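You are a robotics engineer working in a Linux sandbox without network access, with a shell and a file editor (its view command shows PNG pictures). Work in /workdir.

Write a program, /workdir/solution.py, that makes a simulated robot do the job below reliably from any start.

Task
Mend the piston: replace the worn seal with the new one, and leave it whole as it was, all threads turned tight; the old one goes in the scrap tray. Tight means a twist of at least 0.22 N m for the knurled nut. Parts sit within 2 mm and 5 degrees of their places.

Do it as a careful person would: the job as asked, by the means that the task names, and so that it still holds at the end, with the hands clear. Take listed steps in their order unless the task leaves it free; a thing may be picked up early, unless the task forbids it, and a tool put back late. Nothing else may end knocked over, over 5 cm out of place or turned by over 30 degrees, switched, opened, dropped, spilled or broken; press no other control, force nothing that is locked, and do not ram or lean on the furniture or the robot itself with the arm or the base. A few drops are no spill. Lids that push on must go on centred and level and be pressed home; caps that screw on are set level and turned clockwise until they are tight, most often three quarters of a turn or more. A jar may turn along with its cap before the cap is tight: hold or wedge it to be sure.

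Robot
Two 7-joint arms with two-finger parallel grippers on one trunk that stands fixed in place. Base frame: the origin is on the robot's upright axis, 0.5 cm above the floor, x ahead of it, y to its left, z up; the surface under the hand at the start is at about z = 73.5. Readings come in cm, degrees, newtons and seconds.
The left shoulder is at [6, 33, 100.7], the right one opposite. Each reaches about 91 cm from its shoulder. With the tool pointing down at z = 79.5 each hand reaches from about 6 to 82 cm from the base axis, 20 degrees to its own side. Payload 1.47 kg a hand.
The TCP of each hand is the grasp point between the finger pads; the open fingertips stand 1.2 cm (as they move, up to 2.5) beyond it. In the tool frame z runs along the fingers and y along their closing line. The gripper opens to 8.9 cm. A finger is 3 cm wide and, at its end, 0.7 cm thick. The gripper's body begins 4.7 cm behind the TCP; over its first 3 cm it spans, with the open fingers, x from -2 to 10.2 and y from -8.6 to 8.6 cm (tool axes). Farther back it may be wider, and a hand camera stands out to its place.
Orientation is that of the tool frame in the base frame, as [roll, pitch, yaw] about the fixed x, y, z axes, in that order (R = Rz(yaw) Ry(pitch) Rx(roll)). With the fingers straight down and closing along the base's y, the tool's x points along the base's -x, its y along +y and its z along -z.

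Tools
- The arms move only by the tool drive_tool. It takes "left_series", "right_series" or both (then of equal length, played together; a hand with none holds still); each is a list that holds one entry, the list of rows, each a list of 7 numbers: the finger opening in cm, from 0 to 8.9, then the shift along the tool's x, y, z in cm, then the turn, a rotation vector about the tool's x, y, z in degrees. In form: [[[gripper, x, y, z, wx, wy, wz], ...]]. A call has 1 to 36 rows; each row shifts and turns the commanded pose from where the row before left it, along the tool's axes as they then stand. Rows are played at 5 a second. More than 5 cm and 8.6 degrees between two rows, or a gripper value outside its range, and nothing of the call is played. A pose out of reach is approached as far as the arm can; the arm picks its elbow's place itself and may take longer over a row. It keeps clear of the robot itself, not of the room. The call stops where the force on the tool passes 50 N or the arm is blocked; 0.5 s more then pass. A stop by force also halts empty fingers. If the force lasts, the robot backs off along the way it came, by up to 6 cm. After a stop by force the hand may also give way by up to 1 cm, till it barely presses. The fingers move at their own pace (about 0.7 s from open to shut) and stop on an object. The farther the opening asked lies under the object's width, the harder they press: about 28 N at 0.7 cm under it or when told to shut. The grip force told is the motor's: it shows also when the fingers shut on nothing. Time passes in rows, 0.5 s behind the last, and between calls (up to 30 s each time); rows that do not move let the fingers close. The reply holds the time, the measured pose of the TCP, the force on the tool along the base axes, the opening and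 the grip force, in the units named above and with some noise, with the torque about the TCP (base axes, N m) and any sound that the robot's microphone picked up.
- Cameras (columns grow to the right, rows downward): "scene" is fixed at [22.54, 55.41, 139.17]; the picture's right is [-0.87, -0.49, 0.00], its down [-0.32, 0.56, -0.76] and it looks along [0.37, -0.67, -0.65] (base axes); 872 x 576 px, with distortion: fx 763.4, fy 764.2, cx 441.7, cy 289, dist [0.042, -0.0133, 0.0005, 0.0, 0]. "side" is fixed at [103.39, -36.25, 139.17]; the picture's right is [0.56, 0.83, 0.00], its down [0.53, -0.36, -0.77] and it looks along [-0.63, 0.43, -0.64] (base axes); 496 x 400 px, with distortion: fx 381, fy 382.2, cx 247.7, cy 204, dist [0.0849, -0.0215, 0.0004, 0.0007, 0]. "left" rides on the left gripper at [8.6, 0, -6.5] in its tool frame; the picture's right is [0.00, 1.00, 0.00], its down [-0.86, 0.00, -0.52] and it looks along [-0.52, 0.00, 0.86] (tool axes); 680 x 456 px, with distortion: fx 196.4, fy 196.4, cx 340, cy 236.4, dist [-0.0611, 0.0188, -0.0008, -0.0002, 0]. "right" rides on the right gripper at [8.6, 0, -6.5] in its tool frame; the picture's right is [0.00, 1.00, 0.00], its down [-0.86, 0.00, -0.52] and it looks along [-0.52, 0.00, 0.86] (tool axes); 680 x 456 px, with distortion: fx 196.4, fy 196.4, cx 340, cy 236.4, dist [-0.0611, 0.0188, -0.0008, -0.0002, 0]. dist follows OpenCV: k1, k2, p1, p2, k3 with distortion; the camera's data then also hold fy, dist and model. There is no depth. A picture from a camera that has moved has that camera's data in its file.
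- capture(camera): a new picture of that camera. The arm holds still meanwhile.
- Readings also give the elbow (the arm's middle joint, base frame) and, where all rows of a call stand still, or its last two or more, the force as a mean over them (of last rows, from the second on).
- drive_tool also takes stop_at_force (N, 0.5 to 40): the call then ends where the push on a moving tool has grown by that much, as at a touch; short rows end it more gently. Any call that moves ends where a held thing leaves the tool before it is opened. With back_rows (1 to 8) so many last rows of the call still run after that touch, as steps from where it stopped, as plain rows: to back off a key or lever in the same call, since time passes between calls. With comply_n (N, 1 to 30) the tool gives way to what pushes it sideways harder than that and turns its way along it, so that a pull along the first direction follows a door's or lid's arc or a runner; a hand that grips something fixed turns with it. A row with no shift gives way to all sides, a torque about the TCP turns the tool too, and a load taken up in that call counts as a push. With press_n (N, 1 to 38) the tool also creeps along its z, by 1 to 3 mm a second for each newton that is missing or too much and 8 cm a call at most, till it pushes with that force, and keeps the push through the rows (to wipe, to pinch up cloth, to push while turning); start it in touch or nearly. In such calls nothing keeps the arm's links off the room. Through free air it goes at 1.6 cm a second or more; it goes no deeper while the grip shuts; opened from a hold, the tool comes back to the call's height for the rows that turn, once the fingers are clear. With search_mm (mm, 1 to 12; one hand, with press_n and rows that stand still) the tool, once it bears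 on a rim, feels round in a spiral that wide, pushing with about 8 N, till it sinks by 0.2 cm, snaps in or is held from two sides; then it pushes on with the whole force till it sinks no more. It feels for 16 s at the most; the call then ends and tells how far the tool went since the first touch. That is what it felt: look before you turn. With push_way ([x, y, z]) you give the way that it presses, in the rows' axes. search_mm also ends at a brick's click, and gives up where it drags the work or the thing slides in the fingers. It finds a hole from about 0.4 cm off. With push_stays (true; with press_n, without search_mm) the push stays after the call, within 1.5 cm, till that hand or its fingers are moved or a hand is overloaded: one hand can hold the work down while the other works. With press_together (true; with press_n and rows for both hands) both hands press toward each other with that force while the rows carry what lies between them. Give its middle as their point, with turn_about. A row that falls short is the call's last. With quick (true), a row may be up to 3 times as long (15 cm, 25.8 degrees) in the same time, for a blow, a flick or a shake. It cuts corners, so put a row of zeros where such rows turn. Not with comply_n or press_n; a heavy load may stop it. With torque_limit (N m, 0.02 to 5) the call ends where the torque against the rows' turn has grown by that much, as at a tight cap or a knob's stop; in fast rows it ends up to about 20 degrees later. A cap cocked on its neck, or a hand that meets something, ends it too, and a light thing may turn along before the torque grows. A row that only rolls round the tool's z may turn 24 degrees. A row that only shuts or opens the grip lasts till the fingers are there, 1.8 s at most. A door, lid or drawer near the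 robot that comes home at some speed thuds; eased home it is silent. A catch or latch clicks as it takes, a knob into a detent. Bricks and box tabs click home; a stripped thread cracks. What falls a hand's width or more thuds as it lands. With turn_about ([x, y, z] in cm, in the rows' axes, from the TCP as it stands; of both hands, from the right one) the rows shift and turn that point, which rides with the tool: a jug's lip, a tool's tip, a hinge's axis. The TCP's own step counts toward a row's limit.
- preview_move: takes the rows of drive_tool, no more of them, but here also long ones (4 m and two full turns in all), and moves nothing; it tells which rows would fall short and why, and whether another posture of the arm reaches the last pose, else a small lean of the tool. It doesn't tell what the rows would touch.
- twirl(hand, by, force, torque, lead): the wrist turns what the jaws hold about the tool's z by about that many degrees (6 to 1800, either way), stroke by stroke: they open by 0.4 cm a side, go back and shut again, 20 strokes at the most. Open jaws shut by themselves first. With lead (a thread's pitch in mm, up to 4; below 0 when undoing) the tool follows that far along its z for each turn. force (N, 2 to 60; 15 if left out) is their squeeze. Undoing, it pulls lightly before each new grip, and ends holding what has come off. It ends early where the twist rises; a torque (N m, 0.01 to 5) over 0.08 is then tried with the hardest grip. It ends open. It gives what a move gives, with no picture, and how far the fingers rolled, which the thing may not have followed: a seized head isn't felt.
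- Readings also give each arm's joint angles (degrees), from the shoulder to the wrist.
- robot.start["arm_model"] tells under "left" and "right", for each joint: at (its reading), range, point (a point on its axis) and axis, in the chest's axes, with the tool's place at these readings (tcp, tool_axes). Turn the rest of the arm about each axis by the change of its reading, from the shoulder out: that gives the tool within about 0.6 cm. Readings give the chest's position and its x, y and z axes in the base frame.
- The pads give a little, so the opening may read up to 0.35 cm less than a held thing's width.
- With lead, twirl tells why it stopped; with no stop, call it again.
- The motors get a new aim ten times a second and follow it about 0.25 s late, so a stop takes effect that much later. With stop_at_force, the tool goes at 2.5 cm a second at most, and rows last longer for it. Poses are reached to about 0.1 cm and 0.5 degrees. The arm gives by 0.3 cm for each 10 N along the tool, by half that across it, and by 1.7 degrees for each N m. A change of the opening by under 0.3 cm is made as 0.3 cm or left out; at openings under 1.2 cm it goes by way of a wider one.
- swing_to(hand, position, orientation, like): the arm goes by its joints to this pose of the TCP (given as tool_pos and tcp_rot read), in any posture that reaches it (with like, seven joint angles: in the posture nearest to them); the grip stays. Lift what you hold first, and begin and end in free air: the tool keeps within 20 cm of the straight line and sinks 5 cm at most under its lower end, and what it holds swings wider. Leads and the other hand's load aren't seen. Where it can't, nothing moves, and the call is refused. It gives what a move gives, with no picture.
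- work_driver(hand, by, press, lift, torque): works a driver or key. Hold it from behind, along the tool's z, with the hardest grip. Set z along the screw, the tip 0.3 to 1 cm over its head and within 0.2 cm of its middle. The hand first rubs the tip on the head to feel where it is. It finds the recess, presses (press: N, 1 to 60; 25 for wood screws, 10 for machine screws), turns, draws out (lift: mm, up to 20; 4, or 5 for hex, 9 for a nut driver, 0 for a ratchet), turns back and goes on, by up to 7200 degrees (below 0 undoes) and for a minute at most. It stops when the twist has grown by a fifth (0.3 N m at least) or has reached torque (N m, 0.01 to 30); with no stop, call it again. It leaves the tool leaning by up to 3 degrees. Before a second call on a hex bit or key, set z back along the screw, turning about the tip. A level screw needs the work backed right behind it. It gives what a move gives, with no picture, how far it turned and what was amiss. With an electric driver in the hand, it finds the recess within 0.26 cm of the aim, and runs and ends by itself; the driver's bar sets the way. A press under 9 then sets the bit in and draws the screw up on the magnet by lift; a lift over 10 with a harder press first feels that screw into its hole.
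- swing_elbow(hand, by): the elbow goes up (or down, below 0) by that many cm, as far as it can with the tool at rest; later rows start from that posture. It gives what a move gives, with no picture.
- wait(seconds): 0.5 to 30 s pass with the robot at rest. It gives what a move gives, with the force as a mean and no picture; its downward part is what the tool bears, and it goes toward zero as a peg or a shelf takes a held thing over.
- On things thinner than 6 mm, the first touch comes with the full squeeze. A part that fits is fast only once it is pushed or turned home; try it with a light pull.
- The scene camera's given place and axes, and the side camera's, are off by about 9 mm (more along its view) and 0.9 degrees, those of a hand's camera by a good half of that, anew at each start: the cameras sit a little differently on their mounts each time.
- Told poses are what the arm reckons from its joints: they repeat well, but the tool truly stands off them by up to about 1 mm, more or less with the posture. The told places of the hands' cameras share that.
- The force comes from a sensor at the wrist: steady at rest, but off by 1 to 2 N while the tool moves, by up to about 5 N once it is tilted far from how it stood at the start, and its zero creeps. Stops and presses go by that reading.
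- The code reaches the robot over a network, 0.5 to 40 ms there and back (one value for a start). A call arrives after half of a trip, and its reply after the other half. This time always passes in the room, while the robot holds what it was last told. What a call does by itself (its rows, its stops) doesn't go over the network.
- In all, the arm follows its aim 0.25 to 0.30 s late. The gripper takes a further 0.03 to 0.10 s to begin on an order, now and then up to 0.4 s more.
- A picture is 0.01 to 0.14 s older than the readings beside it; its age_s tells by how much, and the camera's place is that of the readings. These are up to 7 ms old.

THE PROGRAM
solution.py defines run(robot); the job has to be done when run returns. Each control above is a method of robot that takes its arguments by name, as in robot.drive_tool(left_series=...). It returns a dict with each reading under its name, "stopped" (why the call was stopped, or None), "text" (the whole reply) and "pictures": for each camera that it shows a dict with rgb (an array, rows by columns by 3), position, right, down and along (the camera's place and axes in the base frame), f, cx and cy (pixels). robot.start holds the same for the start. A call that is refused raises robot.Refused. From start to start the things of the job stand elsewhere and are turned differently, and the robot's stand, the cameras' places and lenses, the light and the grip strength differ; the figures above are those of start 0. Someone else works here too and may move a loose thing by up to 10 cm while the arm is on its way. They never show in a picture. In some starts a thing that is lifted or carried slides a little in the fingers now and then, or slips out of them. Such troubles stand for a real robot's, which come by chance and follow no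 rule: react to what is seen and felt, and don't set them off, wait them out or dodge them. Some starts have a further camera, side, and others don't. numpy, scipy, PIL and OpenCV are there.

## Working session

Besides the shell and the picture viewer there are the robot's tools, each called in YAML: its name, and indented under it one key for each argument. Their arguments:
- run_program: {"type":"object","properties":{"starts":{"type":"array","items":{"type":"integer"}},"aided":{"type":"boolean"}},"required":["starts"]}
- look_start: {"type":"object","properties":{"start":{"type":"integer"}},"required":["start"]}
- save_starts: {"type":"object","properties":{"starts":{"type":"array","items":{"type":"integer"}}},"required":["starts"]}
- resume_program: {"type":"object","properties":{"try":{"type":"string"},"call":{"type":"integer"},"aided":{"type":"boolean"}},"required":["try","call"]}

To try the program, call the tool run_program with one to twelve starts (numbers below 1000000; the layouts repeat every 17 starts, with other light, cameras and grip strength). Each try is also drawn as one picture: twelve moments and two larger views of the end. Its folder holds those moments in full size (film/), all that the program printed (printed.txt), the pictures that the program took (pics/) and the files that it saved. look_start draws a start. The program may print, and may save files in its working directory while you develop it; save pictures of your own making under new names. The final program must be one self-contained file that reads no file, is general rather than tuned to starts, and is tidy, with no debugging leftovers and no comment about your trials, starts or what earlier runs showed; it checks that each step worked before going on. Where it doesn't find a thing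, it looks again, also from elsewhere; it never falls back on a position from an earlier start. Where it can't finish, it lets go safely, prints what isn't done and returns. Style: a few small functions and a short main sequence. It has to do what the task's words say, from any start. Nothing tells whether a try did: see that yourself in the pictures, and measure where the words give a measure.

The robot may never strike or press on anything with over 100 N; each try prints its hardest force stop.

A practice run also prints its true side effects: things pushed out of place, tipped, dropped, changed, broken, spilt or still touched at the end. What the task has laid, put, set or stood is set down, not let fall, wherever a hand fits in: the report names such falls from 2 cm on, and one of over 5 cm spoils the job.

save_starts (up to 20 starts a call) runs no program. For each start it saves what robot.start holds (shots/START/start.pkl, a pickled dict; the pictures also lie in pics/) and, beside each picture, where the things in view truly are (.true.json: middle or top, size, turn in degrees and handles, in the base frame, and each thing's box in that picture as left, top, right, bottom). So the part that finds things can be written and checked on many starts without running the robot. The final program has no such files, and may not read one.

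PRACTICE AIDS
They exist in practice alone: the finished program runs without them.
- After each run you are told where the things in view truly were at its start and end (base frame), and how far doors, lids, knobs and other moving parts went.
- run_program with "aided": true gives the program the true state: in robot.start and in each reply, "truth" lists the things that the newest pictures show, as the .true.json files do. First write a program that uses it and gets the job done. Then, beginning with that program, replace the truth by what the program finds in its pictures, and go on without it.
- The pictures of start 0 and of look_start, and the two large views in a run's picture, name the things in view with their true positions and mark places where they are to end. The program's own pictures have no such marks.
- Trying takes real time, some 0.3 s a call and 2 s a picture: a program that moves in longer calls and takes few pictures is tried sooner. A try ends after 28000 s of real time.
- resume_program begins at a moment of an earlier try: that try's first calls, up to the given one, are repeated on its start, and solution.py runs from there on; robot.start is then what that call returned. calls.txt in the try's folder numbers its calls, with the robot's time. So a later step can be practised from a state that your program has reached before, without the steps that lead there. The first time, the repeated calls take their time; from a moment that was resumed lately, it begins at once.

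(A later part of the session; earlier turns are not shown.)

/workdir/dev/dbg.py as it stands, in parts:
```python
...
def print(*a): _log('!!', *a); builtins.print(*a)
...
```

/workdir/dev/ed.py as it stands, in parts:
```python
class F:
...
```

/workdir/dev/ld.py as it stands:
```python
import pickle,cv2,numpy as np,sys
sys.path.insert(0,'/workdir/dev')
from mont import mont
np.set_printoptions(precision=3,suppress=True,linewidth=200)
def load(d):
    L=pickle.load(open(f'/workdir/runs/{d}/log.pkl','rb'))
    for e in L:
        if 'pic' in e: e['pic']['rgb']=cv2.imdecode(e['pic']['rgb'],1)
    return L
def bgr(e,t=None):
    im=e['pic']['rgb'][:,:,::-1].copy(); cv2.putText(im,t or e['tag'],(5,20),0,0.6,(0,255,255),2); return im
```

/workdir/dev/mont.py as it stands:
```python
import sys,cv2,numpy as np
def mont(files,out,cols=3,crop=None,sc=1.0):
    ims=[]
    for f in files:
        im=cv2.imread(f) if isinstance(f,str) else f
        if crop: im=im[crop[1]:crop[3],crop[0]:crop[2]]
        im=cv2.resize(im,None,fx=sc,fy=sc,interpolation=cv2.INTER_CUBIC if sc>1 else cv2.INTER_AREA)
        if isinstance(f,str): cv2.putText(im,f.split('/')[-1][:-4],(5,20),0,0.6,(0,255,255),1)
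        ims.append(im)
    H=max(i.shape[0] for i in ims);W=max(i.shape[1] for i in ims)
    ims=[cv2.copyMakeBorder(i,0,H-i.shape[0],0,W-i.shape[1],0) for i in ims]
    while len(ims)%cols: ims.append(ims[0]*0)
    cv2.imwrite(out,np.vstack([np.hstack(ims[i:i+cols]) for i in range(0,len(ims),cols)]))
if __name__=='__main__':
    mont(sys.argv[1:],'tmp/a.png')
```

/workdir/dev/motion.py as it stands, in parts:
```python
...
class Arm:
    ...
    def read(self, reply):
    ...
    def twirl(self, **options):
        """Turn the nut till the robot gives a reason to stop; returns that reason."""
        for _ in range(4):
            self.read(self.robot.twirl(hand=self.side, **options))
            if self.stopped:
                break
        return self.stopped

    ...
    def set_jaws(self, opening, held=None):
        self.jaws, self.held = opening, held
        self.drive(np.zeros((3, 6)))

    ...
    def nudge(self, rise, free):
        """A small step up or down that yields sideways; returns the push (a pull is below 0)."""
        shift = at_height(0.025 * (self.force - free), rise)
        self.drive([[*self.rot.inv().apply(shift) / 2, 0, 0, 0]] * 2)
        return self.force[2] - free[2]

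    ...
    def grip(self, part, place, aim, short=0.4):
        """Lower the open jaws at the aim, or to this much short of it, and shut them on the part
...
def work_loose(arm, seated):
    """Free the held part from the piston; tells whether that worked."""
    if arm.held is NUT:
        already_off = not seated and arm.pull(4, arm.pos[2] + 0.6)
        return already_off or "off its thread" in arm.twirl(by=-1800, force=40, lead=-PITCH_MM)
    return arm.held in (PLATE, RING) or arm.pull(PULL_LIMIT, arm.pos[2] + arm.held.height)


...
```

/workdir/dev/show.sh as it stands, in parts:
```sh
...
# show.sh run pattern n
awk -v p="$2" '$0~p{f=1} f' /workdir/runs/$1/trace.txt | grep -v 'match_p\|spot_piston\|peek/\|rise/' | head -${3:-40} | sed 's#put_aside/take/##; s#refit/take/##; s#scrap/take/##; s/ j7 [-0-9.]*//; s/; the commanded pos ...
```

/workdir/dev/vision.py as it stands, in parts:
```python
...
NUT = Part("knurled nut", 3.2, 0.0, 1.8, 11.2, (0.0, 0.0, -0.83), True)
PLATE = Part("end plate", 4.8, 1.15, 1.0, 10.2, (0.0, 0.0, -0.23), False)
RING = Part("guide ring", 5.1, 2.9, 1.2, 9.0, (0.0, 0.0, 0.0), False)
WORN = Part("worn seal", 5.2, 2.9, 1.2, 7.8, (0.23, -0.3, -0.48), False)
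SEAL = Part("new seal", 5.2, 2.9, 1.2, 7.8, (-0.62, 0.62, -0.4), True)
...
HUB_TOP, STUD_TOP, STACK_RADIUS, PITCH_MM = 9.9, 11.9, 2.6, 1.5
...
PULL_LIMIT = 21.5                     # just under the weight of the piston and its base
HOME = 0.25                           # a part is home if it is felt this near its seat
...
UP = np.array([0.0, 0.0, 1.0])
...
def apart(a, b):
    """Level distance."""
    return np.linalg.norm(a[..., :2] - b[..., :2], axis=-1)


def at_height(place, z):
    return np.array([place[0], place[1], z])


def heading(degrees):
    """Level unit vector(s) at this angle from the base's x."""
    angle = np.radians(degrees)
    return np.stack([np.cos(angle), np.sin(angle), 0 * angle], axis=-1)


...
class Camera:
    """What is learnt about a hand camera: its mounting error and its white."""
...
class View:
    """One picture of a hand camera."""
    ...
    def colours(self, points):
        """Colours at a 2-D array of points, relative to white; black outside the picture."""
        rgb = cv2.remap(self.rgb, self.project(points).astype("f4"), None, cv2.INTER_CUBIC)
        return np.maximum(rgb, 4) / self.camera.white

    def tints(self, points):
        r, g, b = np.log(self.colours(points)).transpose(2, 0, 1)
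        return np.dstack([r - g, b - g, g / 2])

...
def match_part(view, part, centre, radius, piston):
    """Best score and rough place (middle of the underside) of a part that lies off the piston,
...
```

```bash
cd /workdir && grep -n -B14 -A3 'does not get to' runs/022_start113/trace.txt | sed 's#put_aside/take/##; s#refit/take/##; s/ j7 [-0-9.]*//; s/; the commanded pose.*//' | cut -c1-190; echo ------; grep -n -B9 -A1 'not where it was seen' runs/022_start114/trace.txt | sed 's#put_aside/take/##; s#refit/take/##; s/ j7 [-0-9.]*//; s/; the commanded pose.*//' | cut -c1-190; grep -n "'seal'" runs/022_start114/trace.txt | cut -c1-250 | head
```

```text
219-   > spot_piston ('', (array([ 63.58,   4.03,  76.17, 166.27]), 1.0))
220-168 408.6 refit/feel_top/travel/cross/move r [63.63, 4.02, 90.76] [179.9, -0.2, 177.4] F [0.4, 0.6, 0.2] Tz 0.0 w 3.47 gf 0.1 
221-169 412.9 refit/feel_top/descend r [63.61, 4.06, 85.85] [179.9, -0.2, 177.3] F [0.2, 0.4, 0.9] Tz 0.01 w 3.52 gf 0.1 row 19 (right hand): touch
222-170 413.9 refit/feel_top/descend/nudge r [63.61, 4.07, 85.85] [179.9, -0.1, 177.3] F [-0.6, 0.0, 3.0] Tz -0.01 w 3.52 gf 0.3 
223-171 414.8 refit/feel_top/push/nudge r [63.61, 4.06, 85.84] [179.8, 0.0, 177.3] F [-0.4, 0.7, 5.1] Tz -0.03 w 3.52 gf 0.2 
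224-172 415.8 refit/feel_top/push/nudge r [63.6, 4.06, 85.84] [179.8, 0.1, 177.3] F [0.1, 0.1, 8.3] Tz 0.0 w 3.52 gf 0.5 
225-173 416.8 refit/feel_top/push/nudge r [63.6, 4.07, 85.84] [179.8, 0.2, 177.3] F [-1.1, -0.6, 10.9] Tz 0.01 w 3.52 gf 0.6 
226-174 417.7 refit/feel_top/push/nudge r [63.6, 4.09, 85.84] [179.9, 0.2, 177.3] F [-2.9, -1.8, 14.7] Tz -0.01 w 3.56 gf 1.3 
227-175 418.7 refit/feel_top/push/nudge r [63.59, 4.04, 85.83] [179.7, 0.3, 177.3] F [-2.6, -1.4, 17.0] Tz 0.0 w 3.56 gf 2.2 
228-176 419.7 refit/feel_top/push/nudge r [63.58, 4.01, 85.82] [179.6, 0.5, 177.3] F [-0.8, -0.6, 18.8] Tz -0.01 w 3.63 gf 3.1 
229-177 420.6 refit/feel_top/push/nudge r [63.58, 4.01, 85.82] [179.5, 0.5, 177.3] F [-2.6, -1.6, 22.4] Tz -0.01 w 3.63 gf 3.4 
230-178 421.6 refit/feel_top/push/nudge r [63.57, 3.99, 85.8] [179.5, 0.7, 177.3] F [-0.8, -1.2, 23.7] Tz 0.0 w 3.68 gf 4.8 
231-   > feel_top new seal 0.14 axis err [ 0.08 -0.07]
232-179 423.1 empty_hand/rise/move r [63.21, 3.8, 86.34] [179.8, -0.1, 177.4] F [0.2, 0.6, 0.0] Tz -0.01 w 3.47 gf 0.0 row 6 (right hand): the held thing left the tool
233:!! Trouble: the right hand does not get to [63.6  4.  90.7].
234-180 425.9 empty_hand/rise/move r [63.22, 3.79, 90.74] [179.9, -0.2, 177.4] F [0.4, 0.6, -0.1] Tz 0.0 w 3.47 gf 0.1 
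235-181 427.5 choose_arm/park/move r [59.02, 1.08, 97.24] [179.8, -0.2, 177.3] F [0.4, 0.6, -0.2] Tz 0.0 w 3.47 gf 0.0 
236-182 429.7 choose_arm/park r [35.95, -33.03, 106.25] [-180.0, -0.1, 140.3] F [0.2, 0.9, 0.2] Tz 0.0 w 3.47 gf 0.1 
------
153-   > match_part ('new seal', 1.15)
154-   > match_part ('new seal', 0.99)
155-   > spot_part ('new seal', (array([ 47.85, -17.76,  74.76]), 0.99))
156-120 325.7 pick_up/hover/travel/cross/move l [47.86, -17.75, 90.77] [-180.0, 0.1, 179.5] F [-0.5, 0.7, 0.3] Tz 0.01 w 7.39 gf 0.0 
157-121 330.4 pick_up/descend l [47.89, -17.73, 81.64] [-180.0, 0.1, 179.5] F [-0.2, 0.4, 0.4] Tz 0.01 w 7.39 gf 0.0 
158-   > match_part ('new seal', 0.59)
159-   > match_part ('new seal', 0.57)
160-   > match_part ('new seal', 0.33)
161-   > spot_part ('new seal', None)
162:!! Trouble: the new seal is not where it was seen.
163-123 335.2 empty_hand/rise/move l [47.87, -17.74, 90.84] [-180.0, 0.1, 179.5] F [-0.1, 0.4, 0.4] Tz 0.0 w 7.39 gf 0.1 
--
166-   > match_part ('new seal', 0.78)
167-   > match_part ('new seal', 0.68)
168-   > spot_part ('new seal', (array([ 47.87, -17.76,  74.66]), 0.94))
169-126 337.6 pick_up/hover/travel/cross/move l [47.89, -17.73, 90.71] [-179.9, -0.4, 179.5] F [-0.2, 0.6, 0.4] Tz 0.01 w 7.39 gf 0.1 
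170-127 342.1 pick_up/descend l [47.86, -17.77, 81.67] [-179.9, -0.4, 179.5] F [-0.5, 0.6, 0.4] Tz -0.01 w 7.39 gf 0.0 
171-   > match_part ('new seal', 0.41)
172-   > match_part ('new seal', 0.42)
173-   > match_part ('new seal', 0.24)
174-   > spot_part ('new seal', None)
175:!! Trouble: the new seal is not where it was seen.
176-129 346.9 empty_hand/rise/move l [47.85, -17.76, 90.78] [-179.9, -0.4, 179.5] F [-0.4, 0.4, 0.1] Tz 0.0 w 7.39 gf 0.0 
1:      {'filler piston': ([62.1, 3.3, 80.2], -115.0, 0), 'seal': ([47.8, -17.7, 75.2], -92.0, 0), 'guide ring': ([62.1, 3.3, 83.8], -115.0, 0), 'end plate': ([62.1, 3.3, 84.9], -115.0, 0), 'knurled nut': ([62.1, 3.3, 86.3], -115.0, 0), 'worn seal': 
193:      {'seal': ([62.1, 3.3, 88.7], -129.0, 0), 'service tray': ([47.8, -17.8, 74.8], -92.0, 0)}
219:      {'seal': ([62.1, 3.3, 82.6], -129.0, 0)}
```

```bash
cd /workdir && cat dev/t4.py; cat dev/ed.py; cat dev/sum.py
```

```text
from ld import *
ims=[]
for d,sel in [a.split(':') for a in sys.argv[1:]]:
    L=load(d)
    for i in map(int,sel.split(',')):
        e=L[i] if i<0 else min(L,key=lambda e:abs(e['n']-i))
        ims.append(e['pic']['rgb'][0:310,140:540,::-1].copy())
        cv2.putText(ims[-1],f"{d[4:]} {e['n']} {e['h']} {e['tag'][-22:]}",(5,20),0,0.5,(0,255,255),1)
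mont(ims,'/workdir/tmp/a.png',cols=4)
class F:
    def __init__(s,p): s.p='/workdir/dev/'+p; s.s=open(s.p).read()
    def __call__(s,a,b,n=1):
        assert s.s.count(a)==n,(s.s.count(a),a)
        s.s=s.s.replace(a,b); open(s.p,'w').write(s.s)
import sys,re,numpy as np
np.set_printoptions(precision=2,suppress=True,linewidth=200)
from numpy import array
for d in sys.argv[1:]:
    T=open(d+'/trace.txt').read().split('\n')
    g=[eval(l.split('grip ',1)[1]) for l in T if '> grip' in l]
    f=[l.split('feel_top ')[1] for l in T if '> feel_top' in l]
    lifts=[float(re.search(r' (-?[\d.]+) axis',x)[1]) for x in f]
    ax=[np.abs(np.array(x.split('[')[1][:-1].split(),float)).max() for x in f if '[' in x]
    F=lambda key:[eval(l.split(' F ')[1].split(' Tz')[0])[2] for l in T if key in l]
    pull=F('pull/nudge'); push=F('slip_on/push/nudge')
    print(d[5:],'lifts',np.array(lifts[1:]),'ax',max(ax,default=0),'pull',min(pull,default=0),'push',np.median(push[2:12]).round(1) if len(push)>2 else 0,'wig',sum('/wiggle' in l for l in T))
    if g and g[0][4] is not None: print('    err',*[np.array([np.linalg.norm(x[4][:2]),x[4][2]]) for x in g[4:]])
    for l in T:
        if (l.startswith('!!') and 'done' not in l and 'mended' not in l) or 'reach' in l or 'left the tool' in l or 'blocked' in l: print('    ',l[:300])
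```

```bash
cd /workdir/dev && cat ld.py | head -30; python t4.py 022_start114:119,122,128,134 && ls ../tmp/a.png
```

```text
import pickle,cv2,numpy as np,sys
sys.path.insert(0,'/workdir/dev')
from mont import mont
np.set_printoptions(precision=3,suppress=True,linewidth=200)
def load(d):
    L=pickle.load(open(f'/workdir/runs/{d}/log.pkl','rb'))
    for e in L:
        if 'pic' in e: e['pic']['rgb']=cv2.imdecode(e['pic']['rgb'],1)
    return L
def bgr(e,t=None):
    im=e['pic']['rgb'][:,:,::-1].copy(); cv2.putText(im,t or e['tag'],(5,20),0,0.6,(0,255,255),2); return im
../tmp/a.png
```

View /workdir/tmp/a.png

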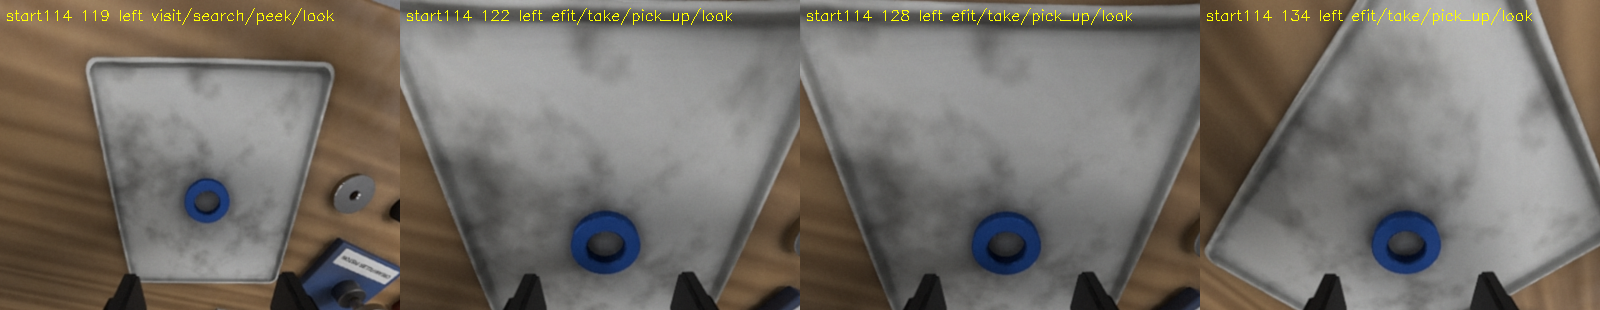

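```bash
cd /workdir/dev && cat > t7.py <<'EOF'
from ld import *
import glob,os
exec(open('vision.py').read())
P={'seal':SEAL,'worn seal':WORN,'guide ring':RING,'end plate':PLATE,'knurled nut':NUT}
out={k:[] for k in P}
for d in sorted(glob.glob('/workdir/runs/0[12]*')):
    if not os.path.exists(d+'/log.pkl') or int(os.path.basename(d)[:3])<16: continue
    try: L=load(os.path.basename(d))
    except Exception as e: continue
    for e in L:
        if 'cam' not in e or e['cam'][1][0]==180: continue
        c=Camera(); c.mount,c.white=e['cam']; v=View(e['pic'],c)
        for k,p in P.items():
            if k not in e['truth'] or 'filler piston' not in e['truth']: continue
            ctr,_,tilt=e['truth'][k]; ctr=np.array(ctr)
            if ctr[2]>e['table']+2 or tilt%180>3: continue
            tcp=np.array(e['read'][e['h']+'_tool_pos'])
            if apart(ctr,tcp)>1.0 or 'pick_up' not in e['tag']: continue
            pts=ctr+UP*p.height/2+heading(np.arange(0,360,15))*(p.width+p.bore)/4
            t=np.median(v.tints(pts[None])[0],0); rgb=np.median(v.colours(pts[None])[0],0)*c.white
            s=max(match_part(v,p,at_height(ctr,e['table']+f),1.5,np.array(e['truth']['filler piston'][0]))[0] for f in (0.2,1.1,2))
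            out[k].append([tcp[2]-e['table'],s,*t,*rgb,*c.white,int(d.split('start')[1])])
pickle.dump(out,open('/workdir/tmp/tints.pkl','wb'))
for k,a in out.items():
    a=np.array(a)
    if not len(a): continue
    for nm,m in (('far',a[:,0]>12),('near',a[:,0]<12)):
        b=a[m]
        if len(b): print(k,nm,len(b),'score',np.percentile(b[:,1],[0,5,25,50]).round(2),'tint lo',np.percentile(b[:,2:5],2,axis=0).round(2),'med',np.median(b[:,2:5],0).round(2),'hi',np.percentile(b[:,2:5],98,axis=0).round(2))
a=np.array(out['seal']); print(a[np.argsort(a[:,1])[:10]].round(2))
EOF
python t7.py
```

```text
seal far 31 score [0.8  1.13 1.36 1.4 ] tint lo [-0.73  0.64 -0.54] med [-0.66  0.67 -0.4 ] hi [-0.63  0.7  -0.32]
seal near 34 score [0.41 0.78 1.1  1.19] tint lo [-0.78  0.63 -0.6 ] med [-0.69  0.67 -0.43] hi [-0.59  0.71 -0.33]
worn seal near 1 score [1.01 1.01 1.01 1.01] tint lo [ 0.25 -0.33 -0.48] med [ 0.25 -0.33 -0.48] hi [ 0.25 -0.33 -0.48]
guide ring far 29 score [1.18 1.2  1.32 1.4 ] tint lo [ 0.   -0.01 -0.05] med [0.   0.   0.05] hi [0.01 0.01 0.13]
guide ring near 32 score [0.01 1.02 1.23 1.28] tint lo [-0.26 -0.01 -0.19] med [ 0.01 -0.    0.02] hi [0.01 0.26 0.17]
end plate far 36 score [0.64 0.79 0.88 1.19] tint lo [-0.   -0.02 -0.43] med [ 0.   -0.   -0.33] hi [ 0.01  0.   -0.21]
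end plate near 39 score [0.49 0.52 0.92 1.14] tint lo [-0.   -0.02 -0.37] med [ 0.01  0.   -0.24] hi [ 0.03  0.01 -0.15]
knurled nut far 26 score [0.72 1.18 1.3  1.39] tint lo [-0.02  0.01 -0.87] med [ 0.    0.03 -0.78] hi [ 0.02  0.05 -0.64]
knurled nut near 29 score [0.95 1.   1.19 1.23] tint lo [-0.02  0.   -0.93] med [ 0.    0.03 -0.82] hi [ 0.03  0.06 -0.7 ]
[[  7.43   0.41  -0.8    0.71  -0.63  20.32  45.38  93.09 158.6  158.56 158.46 114.  ]
 [  7.4    0.58  -0.77   0.7   -0.58  22.54  49.59 100.58 158.6  158.56 158.46 114.  ]
 [ 16.46   0.8   -0.74   0.7   -0.57  23.56  50.6  103.39 158.6  158.56 158.46 114.  ]
 [  7.37   0.89  -0.78   0.71  -0.43  27.96  59.96 117.58 143.13 140.39 135.61  23.  ]
 [  7.39   0.99  -0.71   0.7   -0.46  30.49  60.4  113.05 164.14 150.54 138.67   7.  ]
 [  7.47   1.01  -0.68   0.67  -0.53  28.22  55.21 107.67 158.6  158.56 158.46 114.  ]
 [  7.39   1.03  -0.71   0.69  -0.52  33.17  69.97 137.23 192.92 199.07 194.99   0.  ]
 [  7.55   1.03  -0.66   0.68  -0.55  33.38  62.04 121.03 186.98 186.18 185.22   4.  ]
 [  7.39   1.07  -0.7    0.67  -0.48  35.97  73.3  145.66 189.3  190.15 191.78   1.  ]
 [ 16.54   1.08  -0.72   0.69  -0.51  27.72  57.03 113.67 158.6  158.56 158.46 114.  ]]
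```

```bash
cd /workdir/dev && python - <<'EOF'
import pickle,numpy as np
np.set_printoptions(precision=2,suppress=True,linewidth=200)
o=pickle.load(open('/workdir/tmp/tints.pkl','rb'))
for k in ('end plate','knurled nut','guide ring'):
    a=np.array(o[k]); print(k); print(a[np.argsort(a[:,1])[:(16 if k=='end plate' else 4)]][:,[0,1,2,3,4,11]])
EOF
```

```text
end plate
[[  7.5    0.49   0.03  -0.02  -0.16   8.  ]
 [  7.45   0.52   0.03  -0.02  -0.2    8.  ]
 [  7.61   0.52   0.03  -0.02  -0.19   8.  ]
 [  7.46   0.53   0.03  -0.02  -0.19   8.  ]
 [  7.41   0.53   0.03  -0.02  -0.22   8.  ]
 [  7.46   0.55   0.03  -0.02  -0.21   8.  ]
 [  7.54   0.56   0.03  -0.02  -0.21   8.  ]
 [  7.42   0.56   0.03  -0.02  -0.22   8.  ]
 [ 16.55   0.64   0.01  -0.    -0.45 111.  ]
 [ 16.58   0.69  -0.    -0.    -0.41   8.  ]
 [  7.41   0.78  -0.     0.    -0.4    0.  ]
 [ 16.48   0.82  -0.    -0.    -0.37   8.  ]
 [ 16.56   0.85  -0.    -0.    -0.35   8.  ]
 [ 16.45   0.85   0.    -0.    -0.36   8.  ]
 [ 16.4    0.85  -0.    -0.    -0.36   8.  ]
 [ 16.44   0.86  -0.     0.    -0.37 103.  ]]
knurled nut
[[16.49  0.72 -0.    0.03 -0.58  6.  ]
 [ 7.55  0.95  0.    0.03 -0.89 23.  ]
 [ 7.57  0.98  0.    0.03 -0.66  6.  ]
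 [ 7.53  1.02  0.    0.03 -0.92 23.  ]]
guide ring
[[  7.56   0.01  -0.67   0.68  -0.45  17.  ]
 [  7.43   0.97   0.    -0.01   0.19 108.  ]
 [  7.4    1.06   0.01   0.     0.16  23.  ]
 [  7.4    1.14   0.     0.01   0.03   5.  ]]
```

```bash
cd /workdir/dev && python - <<'EOF'
from ed import F
m=F('motion.py')
m('''    def pull(self, force, clear):
        """Pull up step by step, with up to this force, to this height; tells whether what is
        held came free."""
        free = self.force
        for _ in range(30):
            pull = -self.nudge(0.25, free)
            if pull > force or (pull < 2 and self.pos[2] > clear):
                break
        return pull < 2
''','''    def pull(self, force, way, free):
        """Pull up step by step, with up to this force; tells whether the hand made this way."""
        top = self.pos[2] + way
        for _ in range(30):
            if self.pos[2] > top or -self.nudge(0.25, free) > force:
                break
        return self.pos[2] > top
''')
m('''def work_loose(arm, seated):
    """Free the held part from the piston; tells whether that worked."""
    if arm.held is NUT:
        already_off = not seated and arm.pull(4, arm.pos[2] + 0.6)
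        return already_off or "off its thread" in arm.twirl(by=-1800, force=40, lead=-PITCH_MM)
    return arm.held in (PLATE, RING) or arm.pull(PULL_LIMIT, arm.pos[2] + arm.held.height)
''','''def work_loose(arm, free, seated):
    """Free the held part from the piston; tells whether that worked."""
    if arm.held is NUT:
        already_off = not seated and arm.pull(4, 0.6, free)
        return already_off or "off its thread" in arm.twirl(by=-1800, force=40, lead=-PITCH_MM)
    return arm.held in (PLATE, RING) or arm.pull(PULL_LIMIT, HUB_TOP - arm.held.seat, free)
''')
m('''    arm.set_jaws(part.width + 2.2)
    arm.grip(part, place, place)
    if not work_loose(arm, seated=lift < HOME):
''','''    arm.set_jaws(part.width + 2.2)
    free = arm.force
    arm.grip(part, place, place)
    if not work_loose(arm, free, seated=lift < HOME):
''')
m('''            turned = yaw is None or abs((yaw - self.yaw + 180) % 360 - 180) < 3
            if self.stopped or (turned and np.linalg.norm(target - self.pos) < within):
''','''            turned = yaw is None or abs((yaw - self.yaw + 180) % 360 - 180) < 3
            blocked = self.stopped and "left the tool" not in self.stopped
            if blocked or (turned and np.linalg.norm(target - self.pos) < within):
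''')
m('''        """A small step up or down that yields sideways; returns the push (a pull is below 0)."""
''','''        """A small step up or down that yields sideways; returns the push (a pull is below 0),
        counted from the force that was read in free air."""
''')
v=F('vision.py')
v('(0.0, 0.0, -0.83)','(0.0, 0.02, -0.79)')
v('(0.0, 0.0, -0.23)','(0.0, 0.0, -0.28)')
v('(-0.62, 0.62, -0.4)','(-0.69, 0.67, -0.45)')
v('PULL_LIMIT = 21.5 ','PULL_LIMIT = 21.0 ')
EOF
cat t6.py
```

```text
import sys,glob,pickle,os
os.environ['OMP_NUM_THREADS']='1'
from ld import *
from vision import *
from multiprocessing import Pool
cv2.setNumThreads(1)
def one(d):
    L=load(os.path.basename(d)); out=[]
    es=[e for e in L if 'pic' in e and 'cam' in e and e['pic']['position'][2]>e['table']+26 and e['n']>20 and 'calibrate' not in e['tag']]
    for e in es[:5]:
        cam=Camera(); cam.mount,cam.white=e['cam']; v=View(e['pic'],cam); c=at_height(e['read'][e['h']+'_tool_pos'],e['table']+0.2)
        for p in (NUT,PLATE,RING,WORN,SEAL):
            t=e['truth'].get('seal' if p is SEAL else p.name)
            if not t: continue
            t=np.array(t[0]); lying=t[2]<e['table']+3.5
            s,pl=match_part(v,p,c,34)
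            out.append((p.name,'hit' if apart(pl,t)<1.5 and lying else 'false',round(float(s),2),d[-8:],e['n'],pl[:2].round(0),lying))
    return out
if __name__=='__main__':
    R=sum(Pool(2).map(one,sorted(glob.glob('/workdir/runs/01[016]*'))),[]); pickle.dump(R,open('/workdir/tmp/R.pkl','wb'))
    for p in (NUT,PLATE,RING,WORN,SEAL):
        for k in('hit','false'):
            s=np.array([r[2] for r in R if r[:2]==(p.name,k)])
            if len(s): print(p.name,k,len(s),np.percentile(s,[0,10,50,90,100]))
```

```bash
cd /workdir/dev && sed -i 's#01\[016\]\*#0[12][02]*#' t6.py && timeout 550 python t6.py
```

```text
multiprocessing.pool.RemoteTraceback: 
"""
Traceback (most recent call last):
  File "/workdir/dev/t6.py", line 16, in one
    s,pl=match_part(v,p,c,34)
         ~~~~~~~~~~^^^^^^^^^^
TypeError: match_part() missing 1 required positional argument: 'piston'
"""

The above exception was the direct cause of the following exception:

Traceback (most recent call last):
  File "/workdir/dev/t6.py", line 20, in <module>
    R=sum(Pool(2).map(one,sorted(glob.glob('/workdir/runs/0[12][02]*'))),[]); pickle.dump(R,open('/workdir/tmp/R.pkl','wb'))
          ~~~~~~~~~~~^^^^^^^^^^^^^^^^^^^^^^^^^^^^^^^^^^^^^^^^^^^^^^^^^^^
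TypeError: match_part() missing 1 required positional argument: 'piston'
```

```bash
cd /workdir/dev && python t7.py | head -9 | cut -c1-60
```

```text
seal far 31 score [1.06 1.2  1.3  1.36] tint lo [-0.73  0.64
seal near 34 score [0.71 0.98 1.23 1.33] tint lo [-0.78  0.6
worn seal near 1 score [1.01 1.01 1.01 1.01] tint lo [ 0.25 
guide ring far 29 score [1.18 1.2  1.32 1.4 ] tint lo [ 0.  
guide ring near 32 score [0.01 1.02 1.23 1.28] tint lo [-0.2
end plate far 36 score [0.81 0.94 1.01 1.3 ] tint lo [-0.   
end plate near 39 score [0.42 0.45 1.01 1.16] tint lo [-0.  
knurled nut far 26 score [0.87 1.28 1.37 1.41] tint lo [-0.0
knurled nut near 29 score [0.92 0.95 1.19 1.22] tint lo [-0.
```

```bash
cd /workdir/dev && sed -i "s#match_part(v,p,c,34)#match_part(v,p,c,34,np.array(e['truth']['filler piston'][0]))#" t6.py && timeout 550 python t6.py; python - <<'EOF'
import pickle
R=pickle.load(open('/workdir/tmp/R.pkl','rb'))
for r in sorted([r for r in R if r[1]=='false'],key=lambda r:-r[2])[:10]: print(r)
EOF
```

```text
('knurled nut', 'false', 1.19, '_start14', 28, array([80.,  5.]), np.False_)
('knurled nut', 'false', 1.16, '_start14', 26, array([80.,  5.]), np.False_)
('knurled nut', 'false', 1.09, '_start35', 28, array([ 69., -20.]), np.False_)
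('knurled nut', 'false', 1.09, '_start25', 26, array([87.,  3.]), np.False_)
('knurled nut', 'false', 1.08, '_start25', 28, array([87.,  3.]), np.False_)
('knurled nut', 'false', 1.07, '_start12', 28, array([ 79., -13.]), np.False_)
('knurled nut', 'false', 1.06, '_start15', 30, array([75.,  1.]), np.False_)
('knurled nut', 'false', 1.05, '_start12', 30, array([ 79., -13.]), np.False_)
('knurled nut', 'false', 1.05, '_start35', 30, array([ 69., -20.]), np.False_)
('knurled nut', 'false', 1.03, '_start15', 32, array([75.,  1.]), np.False_)multiprocessing.pool.RemoteTraceback: 
"""
Traceback (most recent call last):
  File "/workdir/dev/t6.py", line 8, in one
    L=load(os.path.basename(d)); out=[]
  File "/workdir/dev/ld.py", line 6, in load
    L=pickle.load(open(f'/workdir/runs/{d}/log.pkl','rb'))
                  ~~~~^^^^^^^^^^^^^^^^^^^^^^^^^^^^^^^^^^^
FileNotFoundError: [Errno 2] No such file or directory: '/workdir/runs/012_start16/log.pkl'
"""

The above exception was the direct cause of the following exception:

Traceback (most recent call last):
  File "/workdir/dev/t6.py", line 20, in <module>
    R=sum(Pool(2).map(one,sorted(glob.glob('/workdir/runs/0[12][02]*'))),[]); pickle.dump(R,open('/workdir/tmp/R.pkl','wb'))
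          ~~~~~~~~~~~^^^^^^^^^^^^^^^^^^^^^^^^^^^^^^^^^^^^^^^^^^^^^^^^^^^
FileNotFoundError: [Errno 2] No such file or directory: '/workdir/runs/012_start16/log.pkl'
```

```bash
cd /workdir/dev && rm ../tmp/R.pkl; sed -i "s#sorted(glob.glob('/workdir/runs/0\[12\]\[02\]\*'))#[os.path.dirname(x) for x in sorted(glob.glob('/workdir/runs/0[12][02]*/log.pkl'))]#" t6.py && timeout 560 python t6.py; python - <<'EOF'
import pickle
R=pickle.load(open('/workdir/tmp/R.pkl','rb'))
for r in sorted([r for r in R if r[1]=='false'],key=lambda r:-r[2])[:8]: print(r)
EOF
```

```text
knurled nut hit 30 [1.01  1.261 1.385 1.44  1.46 ]
knurled nut false 65 [0.32  0.394 0.58  1.024 1.21 ]
end plate hit 13 [0.85  1.146 1.32  1.42  1.42 ]
end plate false 82 [0.16 0.18 0.26 0.33 0.41]
guide ring false 95 [0.17  0.2   0.25  0.336 0.56 ]
worn seal false 95 [0.19  0.224 0.26  0.36  0.49 ]
new seal hit 92 [0.43  0.852 1.125 1.298 1.38 ]
new seal false 3 [0.74  0.742 0.75  0.806 0.82 ]
('knurled nut', 'false', 1.21, 'start116', 30, array([80.,  3.]), np.False_)
('knurled nut', 'false', 1.18, 'start116', 28, array([80.,  3.]), np.False_)
('knurled nut', 'false', 1.09, 'start110', 26, array([87.,  3.]), np.False_)
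('knurled nut', 'false', 1.07, 'start103', 32, array([90.,  7.]), np.False_)
('knurled nut', 'false', 1.05, '0_start8', 28, array([85.,  1.]), np.False_)
('knurled nut', 'false', 1.05, 'start110', 28, array([87.,  3.]), np.False_)
('knurled nut', 'false', 1.04, '0_start8', 26, array([85.,  1.]), np.False_)
('knurled nut', 'false', 1.0, 'start103', 30, array([90.,  7.]), np.False_)
```

```bash
cd /workdir/dev && python - <<'EOF'
import pickle
R=pickle.load(open('/workdir/tmp/R.pkl','rb'))
for r in sorted([r for r in R if r[1]=='false' and r[6]],key=lambda r:-r[2])[:5]: print(r)
print([ (r[2],tuple(r[5].astype(int).tolist())) for r in sorted([r for r in R if r[:2]==('knurled nut','false')],key=lambda r:-r[2])[8:32]])
EOF
cat vision.py motion.py dbg.py > ../solution.py; python -m py_compile ../solution.py; awk 'length>100' vision.py motion.py
```

```text
('new seal', 'false', 0.82, '0_start8', 49, array([ 57., -21.]), np.True_)
('new seal', 'false', 0.75, '0_start8', 30, array([ 57., -21.]), np.True_)
('new seal', 'false', 0.74, '0_start8', 68, array([ 57., -21.]), np.True_)
('knurled nut', 'false', 0.54, '0_start2', 67, array([69., 25.]), np.True_)
[(0.99, (91, 7)), (0.98, (79, -13)), (0.93, (91, 7)), (0.93, (78, -12)), (0.9, (86, -6)), (0.86, (86, -6)), (0.86, (87, -11)), (0.84, (87, -11)), (0.73, (86, -8)), (0.7, (89, 13)), (0.69, (89, -10)), (0.68, (72, 3)), (0.67, (89, 13)), (0.67, (62, -27)), (0.6, (86, -8)), (0.6, (71, 2)), (0.6, (81, -6)), (0.6, (71, 2)), (0.59, (71, 3)), (0.59, (71, 4)), (0.59, (74, 1)), (0.59, (81, -6)), (0.59, (78, 16)), (0.59, (67, 7))]
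```

run_program:
  starts: [103,114,200,201,202,203,204,205,206,207,208,209]
  aided: true

```text
start 103: the program ran to its end; ended at 744 s after 269 calls; force stops 0; side effects: none; picture: runs/023_start103/film.png
truly, at the start (base frame, cm): filler piston middle [43.0, 1.4, 80.2], turned -113.0 degrees; seal middle [42.4, -24.6, 75.2], turned -107.0 degrees; guide ring middle [43.0, 1.4, 83.8], turned -113.0 degrees; end plate middle [43.0, 1.4, 84.9], turned -113.0 degrees; knurled nut middle [43.0, 1.4, 86.3], turned -113.0 degrees; worn seal middle [43.0, 1.4, 82.6], turned -113.0 degrees; scrap tray top [45.9, 21.1, 74.6], turned -83.0 degrees; scrap tray middle [45.9, 21.1, 75.7], turned -83.0 degrees; service tray middle [42.4, -24.6, 74.8], turned -107.0 degrees; piston leaflet middle [75.7, -7.2, 87.5], turned -105.0 degrees
truly, at the end (base frame, cm): filler piston middle [42.9, 1.4, 80.2], turned -113.0 degrees; seal middle [42.9, 1.5, 82.6], turned -87.0 degrees; guide ring middle [42.9, 1.5, 83.8], turned -112.0 degrees; end plate middle [42.9, 1.4, 84.9], turned -115.0 degrees; knurled nut middle [42.9, 1.4, 86.3], turned -145.0 degrees; worn seal middle [46.1, 21.3, 75.2], turned -94.0 degrees; scrap tray top [45.9, 21.1, 74.6], turned -83.0 degrees; service tray middle [42.4, -24.6, 74.8], turned -107.0 degrees; scrap tray middle [45.9, 21.1, 75.7], turned -83.0 degrees
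Trouble: the views of the piston do not agree.
The nut took a twist of 0.38 N m.
The piston is mended.

start 114: the program ran to its end; ended at 655 s after 243 calls; force stops 0; side effects: none; picture: runs/023_start114/film.png
truly, at the start (base frame, cm): filler piston middle [62.1, 3.3, 80.2], turned -115.0 degrees; seal middle [47.8, -17.7, 75.2], turned -92.0 degrees; guide ring middle [62.1, 3.3, 83.8], turned -115.0 degrees; end plate middle [62.1, 3.3, 84.9], turned -115.0 degrees; knurled nut middle [62.1, 3.3, 86.3], turned -115.0 degrees; worn seal middle [62.1, 3.3, 82.6], turned -115.0 degrees; scrap tray top [66.8, 24.2, 74.6], turned -121.0 degrees; service tray middle [47.8, -17.7, 74.8], turned -92.0 degrees; scrap tray middle [66.8, 24.2, 75.7], turned -121.0 degrees
truly, at the end (base frame, cm): filler piston middle [62.1, 3.3, 80.2], turned -115.0 degrees; seal middle [62.1, 3.3, 82.6], turned -85.0 degrees; guide ring middle [62.1, 3.3, 83.8], turned -116.0 degrees; end plate middle [62.1, 3.3, 84.9], turned -117.0 degrees; knurled nut middle [62.1, 3.3, 86.3], turned 22.0 degrees; worn seal middle [66.5, 24.0, 75.2], turned -96.0 degrees; scrap tray top [66.8, 24.1, 74.6], turned -121.0 degrees; service tray middle [47.8, -17.8, 74.8], turned -92.0 degrees; scrap tray middle [66.8, 24.1, 75.7], turned -121.0 degrees
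The nut took a twist of 0.43 N m.
The piston is mended.

start 200: the program ran to its end; ended at 683 s after 252 calls; force stops 0; side effects: none; picture: runs/023_start200/film.png
truly, at the start (base frame, cm): filler piston middle [61.2, 6.5, 79.5], turned -79.0 degrees; seal middle [61.8, -20.7, 74.6], turned -66.0 degrees; guide ring middle [61.2, 6.5, 83.2], turned -79.0 degrees; end plate middle [61.2, 6.5, 84.3], turned -79.0 degrees; knurled nut middle [61.2, 6.5, 85.7], turned -79.0 degrees; worn seal middle [61.2, 6.5, 82.0], turned -79.0 degrees; scrap tray top [58.9, 23.1, 74.0], turned -73.0 degrees; scrap tray middle [58.9, 23.1, 75.1], turned -73.0 degrees; service tray middle [61.8, -20.7, 74.2], turned -66.0 degrees
truly, at the end (base frame, cm): filler piston middle [61.2, 6.5, 79.5], turned -79.0 degrees; seal middle [61.2, 6.5, 82.0], turned -44.0 degrees; guide ring middle [61.1, 6.5, 83.2], turned -81.0 degrees; end plate middle [61.1, 6.5, 84.3], turned -81.0 degrees; knurled nut middle [61.2, 6.5, 85.7], turned 72.0 degrees; worn seal middle [58.8, 23.0, 74.6], turned -64.0 degrees; scrap tray top [58.9, 23.1, 74.0], turned -73.0 degrees; scrap tray middle [58.9, 23.1, 75.1], turned -73.0 degrees; service tray middle [61.8, -20.7, 74.2], turned -66.0 degrees
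The nut took a twist of 0.35 N m.
The piston is mended.

start 201: the program ran to its end; ended at 660 s after 254 calls; force stops 0; side effects: none; picture: runs/023_start201/film.png
truly, at the start (base frame, cm): filler piston middle [56.3, 9.6, 79.1], turned -83.0 degrees; seal middle [52.4, -15.8, 74.1], turned -79.0 degrees; guide ring middle [56.3, 9.6, 82.7], turned -83.0 degrees; end plate middle [56.3, 9.6, 83.8], turned -83.0 degrees; knurled nut middle [56.3, 9.6, 85.2], turned -83.0 degrees; worn seal middle [56.3, 9.6, 81.5], turned -83.0 degrees; scrap tray top [53.8, 28.6, 73.5], turned -78.0 degrees; scrap tray middle [53.8, 28.6, 74.6], turned -78.0 degrees; service tray middle [52.4, -15.8, 73.7], turned -79.0 degrees; piston leaflet middle [80.1, 16.8, 86.4], turned -83.0 degrees
truly, at the end (base frame, cm): filler piston middle [56.3, 9.6, 79.1], turned -83.0 degrees; seal middle [56.3, 9.6, 81.5], turned -66.0 degrees; guide ring middle [56.3, 9.6, 82.7], turned -85.0 degrees; end plate middle [56.4, 9.6, 83.8], turned -86.0 degrees; knurled nut middle [56.3, 9.6, 85.2], turned -114.0 degrees; worn seal middle [53.5, 28.5, 74.1], turned -64.0 degrees; scrap tray top [53.8, 28.6, 73.5], turned -78.0 degrees; scrap tray middle [53.8, 28.6, 74.6], turned -78.0 degrees; service tray middle [52.4, -15.8, 73.7], turned -79.0 degrees
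The nut took a twist of 0.38 N m.
The piston is mended.

start 202: the program ran to its end; ended at 311 s after 128 calls; force stops 0; side effects: none; picture: runs/023_start202/film.png
truly, at the start (base frame, cm): filler piston middle [43.8, 17.9, 79.2], turned -75.0 degrees; seal middle [48.3, -6.7, 74.3], turned -105.0 degrees; guide ring middle [43.8, 17.9, 82.9], turned -75.0 degrees; end plate middle [43.8, 17.9, 84.0], turned -75.0 degrees; knurled nut middle [43.8, 17.9, 85.4], turned -75.0 degrees; worn seal middle [43.8, 17.9, 81.7], turned -75.0 degrees; scrap tray top [47.2, 33.9, 73.7], turned -80.0 degrees; service tray middle [48.3, -6.7, 73.9], turned -105.0 degrees; scrap tray middle [47.2, 33.9, 74.8], turned -80.0 degrees; piston leaflet middle [75.9, 15.5, 86.6], turned -83.0 degrees
truly, at the end (base frame, cm): filler piston middle [43.8, 17.9, 79.2], turned -75.0 degrees; seal middle [48.3, -6.7, 74.3], turned -105.0 degrees; guide ring middle [43.8, 17.9, 82.9], turned -75.0 degrees; end plate middle [29.7, 21.5, 73.8], turned -73.0 degrees; knurled nut middle [31.1, 13.5, 74.2], turned -73.0 degrees; worn seal middle [43.8, 17.9, 81.7], turned -75.0 degrees; scrap tray top [47.2, 33.9, 73.7], turned -80.0 degrees; scrap tray middle [47.2, 33.9, 74.8], turned -80.0 degrees; service tray middle [48.3, -6.7, 73.9], turned -105.0 degrees
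Trouble: the right hand does not get to [29.3 21.9 89.8].
Trouble: the right hand does not get to [29.3 21.9 89.8].
Trouble: the right hand does not get to [29.3 21.9 89.8].
Trouble: the right hand does not get to [29.3 21.9 89.8].
Trouble: the right hand does not get to [29.3 21.9 89.8].
Trouble: the right hand does not get to [29.3 21.9 89.8].
Trouble: the right hand does not get to [29.3 21.9 89.8].
Trouble: the right hand does not get to [29.3 21.9 89.8].
Trouble: the right hand does not get to [29.3 21.9 89.8].
Not done: put aside the end plate, put aside the guide ring, scrap the worn seal, refit the new seal, refit the guide ring, refit the end plate, refit the knurled nut.

start 203: the program ran to its end; ended at 1009 s after 407 calls; force stops 0; side effects: none; picture: runs/023_start203/film.png
truly, at the start (base frame, cm): filler piston middle [68.8, 3.9, 80.1], turned -87.0 degrees; seal middle [54.1, -21.3, 75.1], turned -86.0 degrees; guide ring middle [68.8, 3.9, 83.7], turned -87.0 degrees; end plate middle [68.8, 3.9, 84.8], turned -87.0 degrees; knurled nut middle [68.8, 3.9, 86.2], turned -87.0 degrees; worn seal middle [68.8, 3.9, 82.5], turned -87.0 degrees; scrap tray top [59.8, 21.5, 74.5], turned -89.0 degrees; scrap tray middle [59.8, 21.5, 75.6], turned -89.0 degrees; service tray middle [54.1, -21.3, 74.7], turned -86.0 degrees
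truly, at the end (base frame, cm): 
Trouble: the knurled nut is not in the fingers.
Trouble: the knurled nut is not in the fingers.
Trouble: the knurled nut is not in the fingers.
Trouble: the fingers do not get round the knurled nut.
Trouble: the fingers do not get round the knurled nut.
Trouble: the fingers do not get round the knurled nut.
Trouble: the knurled nut is not in the fingers.
Trouble: the knurled nut is not in the fingers.
Trouble: the fingers do not get round the knurled nut.
Trouble: the fingers do not get round the knurled nut.
Not done: refit the knurled nut.

start 204: the program ran to its end; ended at 648 s after 246 calls; force stops 0; side effects: none; picture: runs/023_start204/film.png
truly, at the start (base frame, cm): filler piston middle [55.8, 4.9, 79.9], turned -83.0 degrees; seal middle [58.2, -18.9, 75.0], turned -94.0 degrees; guide ring middle [55.8, 4.9, 83.6], turned -83.0 degrees; end plate middle [55.8, 4.9, 84.7], turned -83.0 degrees; knurled nut middle [55.8, 4.9, 86.1], turned -83.0 degrees; worn seal middle [55.8, 4.9, 82.4], turned -83.0 degrees; scrap tray top [54.3, 19.8, 74.4], turned -83.0 degrees; scrap tray middle [54.3, 19.8, 75.5], turned -83.0 degrees; service tray middle [58.2, -18.9, 74.6], turned -94.0 degrees
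truly, at the end (base frame, cm): filler piston middle [55.8, 4.9, 79.9], turned -83.0 degrees; seal middle [55.8, 4.9, 82.4], turned -72.0 degrees; guide ring middle [55.8, 4.9, 83.6], turned -82.0 degrees; end plate middle [55.8, 4.9, 84.7], turned -78.0 degrees; knurled nut middle [55.8, 4.9, 86.1], turned -108.0 degrees; worn seal middle [54.3, 19.6, 75.0], turned -68.0 degrees; scrap tray top [54.3, 19.8, 74.4], turned -83.0 degrees; scrap tray middle [54.3, 19.8, 75.5], turned -83.0 degrees; service tray middle [58.2, -18.9, 74.6], turned -94.0 degrees
The nut took a twist of 0.35 N m.
The piston is mended.

start 205: the program ran to its end; ended at 658 s after 251 calls; force stops 0; side effects: none; picture: runs/023_start205/film.png
truly, at the start (base frame, cm): filler piston middle [43.0, 1.4, 80.1], turned -113.0 degrees; seal middle [42.4, -24.6, 75.2], turned -107.0 degrees; guide ring middle [43.0, 1.4, 83.8], turned -113.0 degrees; end plate middle [43.0, 1.4, 84.9], turned -113.0 degrees; knurled nut middle [43.0, 1.4, 86.3], turned -113.0 degrees; worn seal middle [43.0, 1.4, 82.6], turned -113.0 degrees; scrap tray top [45.9, 21.1, 74.6], turned -83.0 degrees; scrap tray middle [45.9, 21.1, 75.7], turned -83.0 degrees; service tray middle [42.4, -24.6, 74.8], turned -107.0 degrees
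truly, at the end (base frame, cm): filler piston middle [43.0, 1.4, 80.1], turned -113.0 degrees; seal middle [43.0, 1.4, 82.6], turned -87.0 degrees; guide ring middle [43.0, 1.4, 83.8], turned -114.0 degrees; end plate middle [42.9, 1.5, 84.9], turned -114.0 degrees; knurled nut middle [43.0, 1.4, 86.3], turned -143.0 degrees; worn seal middle [46.0, 21.3, 75.2], turned -94.0 degrees; scrap tray top [45.9, 21.1, 74.6], turned -83.0 degrees; service tray middle [42.4, -24.6, 74.8], turned -107.0 degrees; scrap tray middle [45.9, 21.1, 75.7], turned -83.0 degrees
The nut took a twist of 0.35 N m.
The piston is mended.

start 206: the program ran to its end; ended at 685 s after 258 calls; force stops 0; side effects: none; picture: runs/023_start206/film.png
truly, at the start (base frame, cm): filler piston middle [60.7, 11.7, 80.1], turned -61.0 degrees; seal middle [47.1, -15.3, 75.2], turned -85.0 degrees; guide ring middle [60.7, 11.7, 83.8], turned -61.0 degrees; end plate middle [60.7, 11.7, 84.9], turned -61.0 degrees; knurled nut middle [60.7, 11.7, 86.3], turned -61.0 degrees; worn seal middle [60.7, 11.7, 82.6], turned -61.0 degrees; scrap tray top [50.4, 31.2, 74.6], turned -70.0 degrees; scrap tray middle [50.4, 31.2, 75.7], turned -70.0 degrees; service tray middle [47.1, -15.3, 74.8], turned -85.0 degrees
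truly, at the end (base frame, cm): filler piston middle [60.6, 11.7, 80.1], turned -61.0 degrees; seal middle [60.7, 11.7, 82.6], turned -73.0 degrees; guide ring middle [60.7, 11.7, 83.8], turned -174.0 degrees; end plate middle [60.6, 11.7, 84.8], turned -64.0 degrees; knurled nut middle [60.6, 11.7, 86.2], turned 82.0 degrees; worn seal middle [50.4, 30.9, 75.2], turned -43.0 degrees; scrap tray top [50.4, 31.2, 74.6], turned -70.0 degrees; scrap tray middle [50.4, 31.2, 75.7], turned -70.0 degrees; service tray middle [47.1, -15.3, 74.8], turned -85.0 degrees
Trouble: the guide ring is not where it was seen.
Trouble: the guide ring is not in the fingers.
The nut took a twist of 0.42 N m.
The piston is mended.

start 207: the program ran to its end; ended at 701 s after 268 calls; force stops 0; side effects: none; picture: runs/023_start207/film.png
truly, at the start (base frame, cm): filler piston middle [59.8, 2.2, 80.2], turned -84.0 degrees; seal middle [54.6, -23.5, 75.3], turned -73.0 degrees; guide ring middle [59.8, 2.2, 83.9], turned -84.0 degrees; end plate middle [59.8, 2.2, 85.0], turned -84.0 degrees; knurled nut middle [59.8, 2.2, 86.4], turned -84.0 degrees; worn seal middle [59.8, 2.2, 82.7], turned -84.0 degrees; scrap tray top [61.0, 21.0, 74.7], turned -88.0 degrees; service tray middle [54.6, -23.5, 74.9], turned -73.0 degrees
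truly, at the end (base frame, cm): filler piston middle [59.8, 2.2, 80.2], turned -83.0 degrees; seal middle [59.8, 2.2, 82.7], turned -49.0 degrees; guide ring middle [59.7, 2.2, 83.9], turned -80.0 degrees; end plate middle [59.7, 2.2, 85.0], turned -31.0 degrees; knurled nut middle [59.8, 2.2, 86.4], turned -110.0 degrees; worn seal middle [60.7, 20.8, 75.3], turned -66.0 degrees; scrap tray top [61.0, 21.0, 74.7], turned -88.0 degrees; service tray middle [54.6, -23.4, 74.9], turned -73.0 degrees; scrap tray middle [61.0, 21.0, 75.8], turned -88.0 degrees
Trouble: the end plate is not in the fingers.
Trouble: the end plate is not in the fingers.
The nut took a twist of 0.36 N m.
The piston is mended.

start 208: the program ran to its end; ended at 666 s after 249 calls; force stops 0; side effects: none; picture: runs/023_start208/film.png
truly, at the start (base frame, cm): filler piston middle [63.0, 3.6, 80.2], turned -83.0 degrees; seal middle [54.3, -21.0, 75.3], turned -76.0 degrees; guide ring middle [63.0, 3.6, 83.8], turned -83.0 degrees; end plate middle [63.0, 3.6, 84.9], turned -83.0 degrees; knurled nut middle [63.0, 3.6, 86.3], turned -83.0 degrees; worn seal middle [63.0, 3.6, 82.7], turned -83.0 degrees; scrap tray top [49.8, 20.1, 74.7], turned -99.0 degrees; service tray middle [54.3, -21.0, 74.9], turned -76.0 degrees; scrap tray middle [49.8, 20.1, 75.8], turned -99.0 degrees
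truly, at the end (base frame, cm): filler piston middle [63.0, 3.6, 80.2], turned -83.0 degrees; seal middle [63.1, 3.6, 82.6], turned -57.0 degrees; guide ring middle [63.0, 3.6, 83.8], turned -84.0 degrees; end plate middle [63.0, 3.6, 84.9], turned -89.0 degrees; knurled nut middle [63.0, 3.6, 86.3], turned 67.0 degrees; worn seal middle [49.5, 20.1, 75.3], turned -72.0 degrees; scrap tray top [49.9, 20.1, 74.7], turned -99.0 degrees; scrap tray middle [49.9, 20.1, 75.8], turned -99.0 degrees; service tray middle [54.4, -20.9, 74.9], turned -76.0 degrees
The nut took a twist of 0.36 N m.
The piston is mended.

start 209: the program ran to its end; ended at 643 s after 231 calls; force stops 0; side effects: none; picture: runs/023_start209/film.png
truly, at the start (base frame, cm): filler piston middle [57.4, -19.7, 79.9], turned -71.0 degrees; seal middle [43.5, -41.4, 75.0], turned -107.0 degrees; guide ring middle [57.4, -19.7, 83.6], turned -71.0 degrees; end plate middle [57.4, -19.7, 84.7], turned -71.0 degrees; knurled nut middle [57.4, -19.7, 86.1], turned -71.0 degrees; worn seal middle [57.4, -19.7, 82.4], turned -71.0 degrees; scrap tray top [57.0, 2.3, 74.4], turned -107.0 degrees; scrap tray middle [57.0, 2.3, 75.5], turned -107.0 degrees; service tray middle [43.5, -41.4, 74.6], turned -107.0 degrees
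truly, at the end (base frame, cm): filler piston middle [57.4, -19.7, 79.9], turned -71.0 degrees; seal middle [57.4, -19.7, 82.4], turned -80.0 degrees; guide ring middle [57.4, -19.7, 83.6], turned -71.0 degrees; end plate middle [57.4, -19.7, 84.6], turned -71.0 degrees; knurled nut middle [57.4, -19.7, 86.0], turned -116.0 degrees; worn seal middle [57.2, 2.4, 75.0], turned -50.0 degrees; scrap tray top [57.1, 2.3, 74.4], turned -107.0 degrees; service tray middle [43.5, -41.4, 74.6], turned -107.0 degrees
The nut took a twist of 0.36 N m.
The piston is mended.
```

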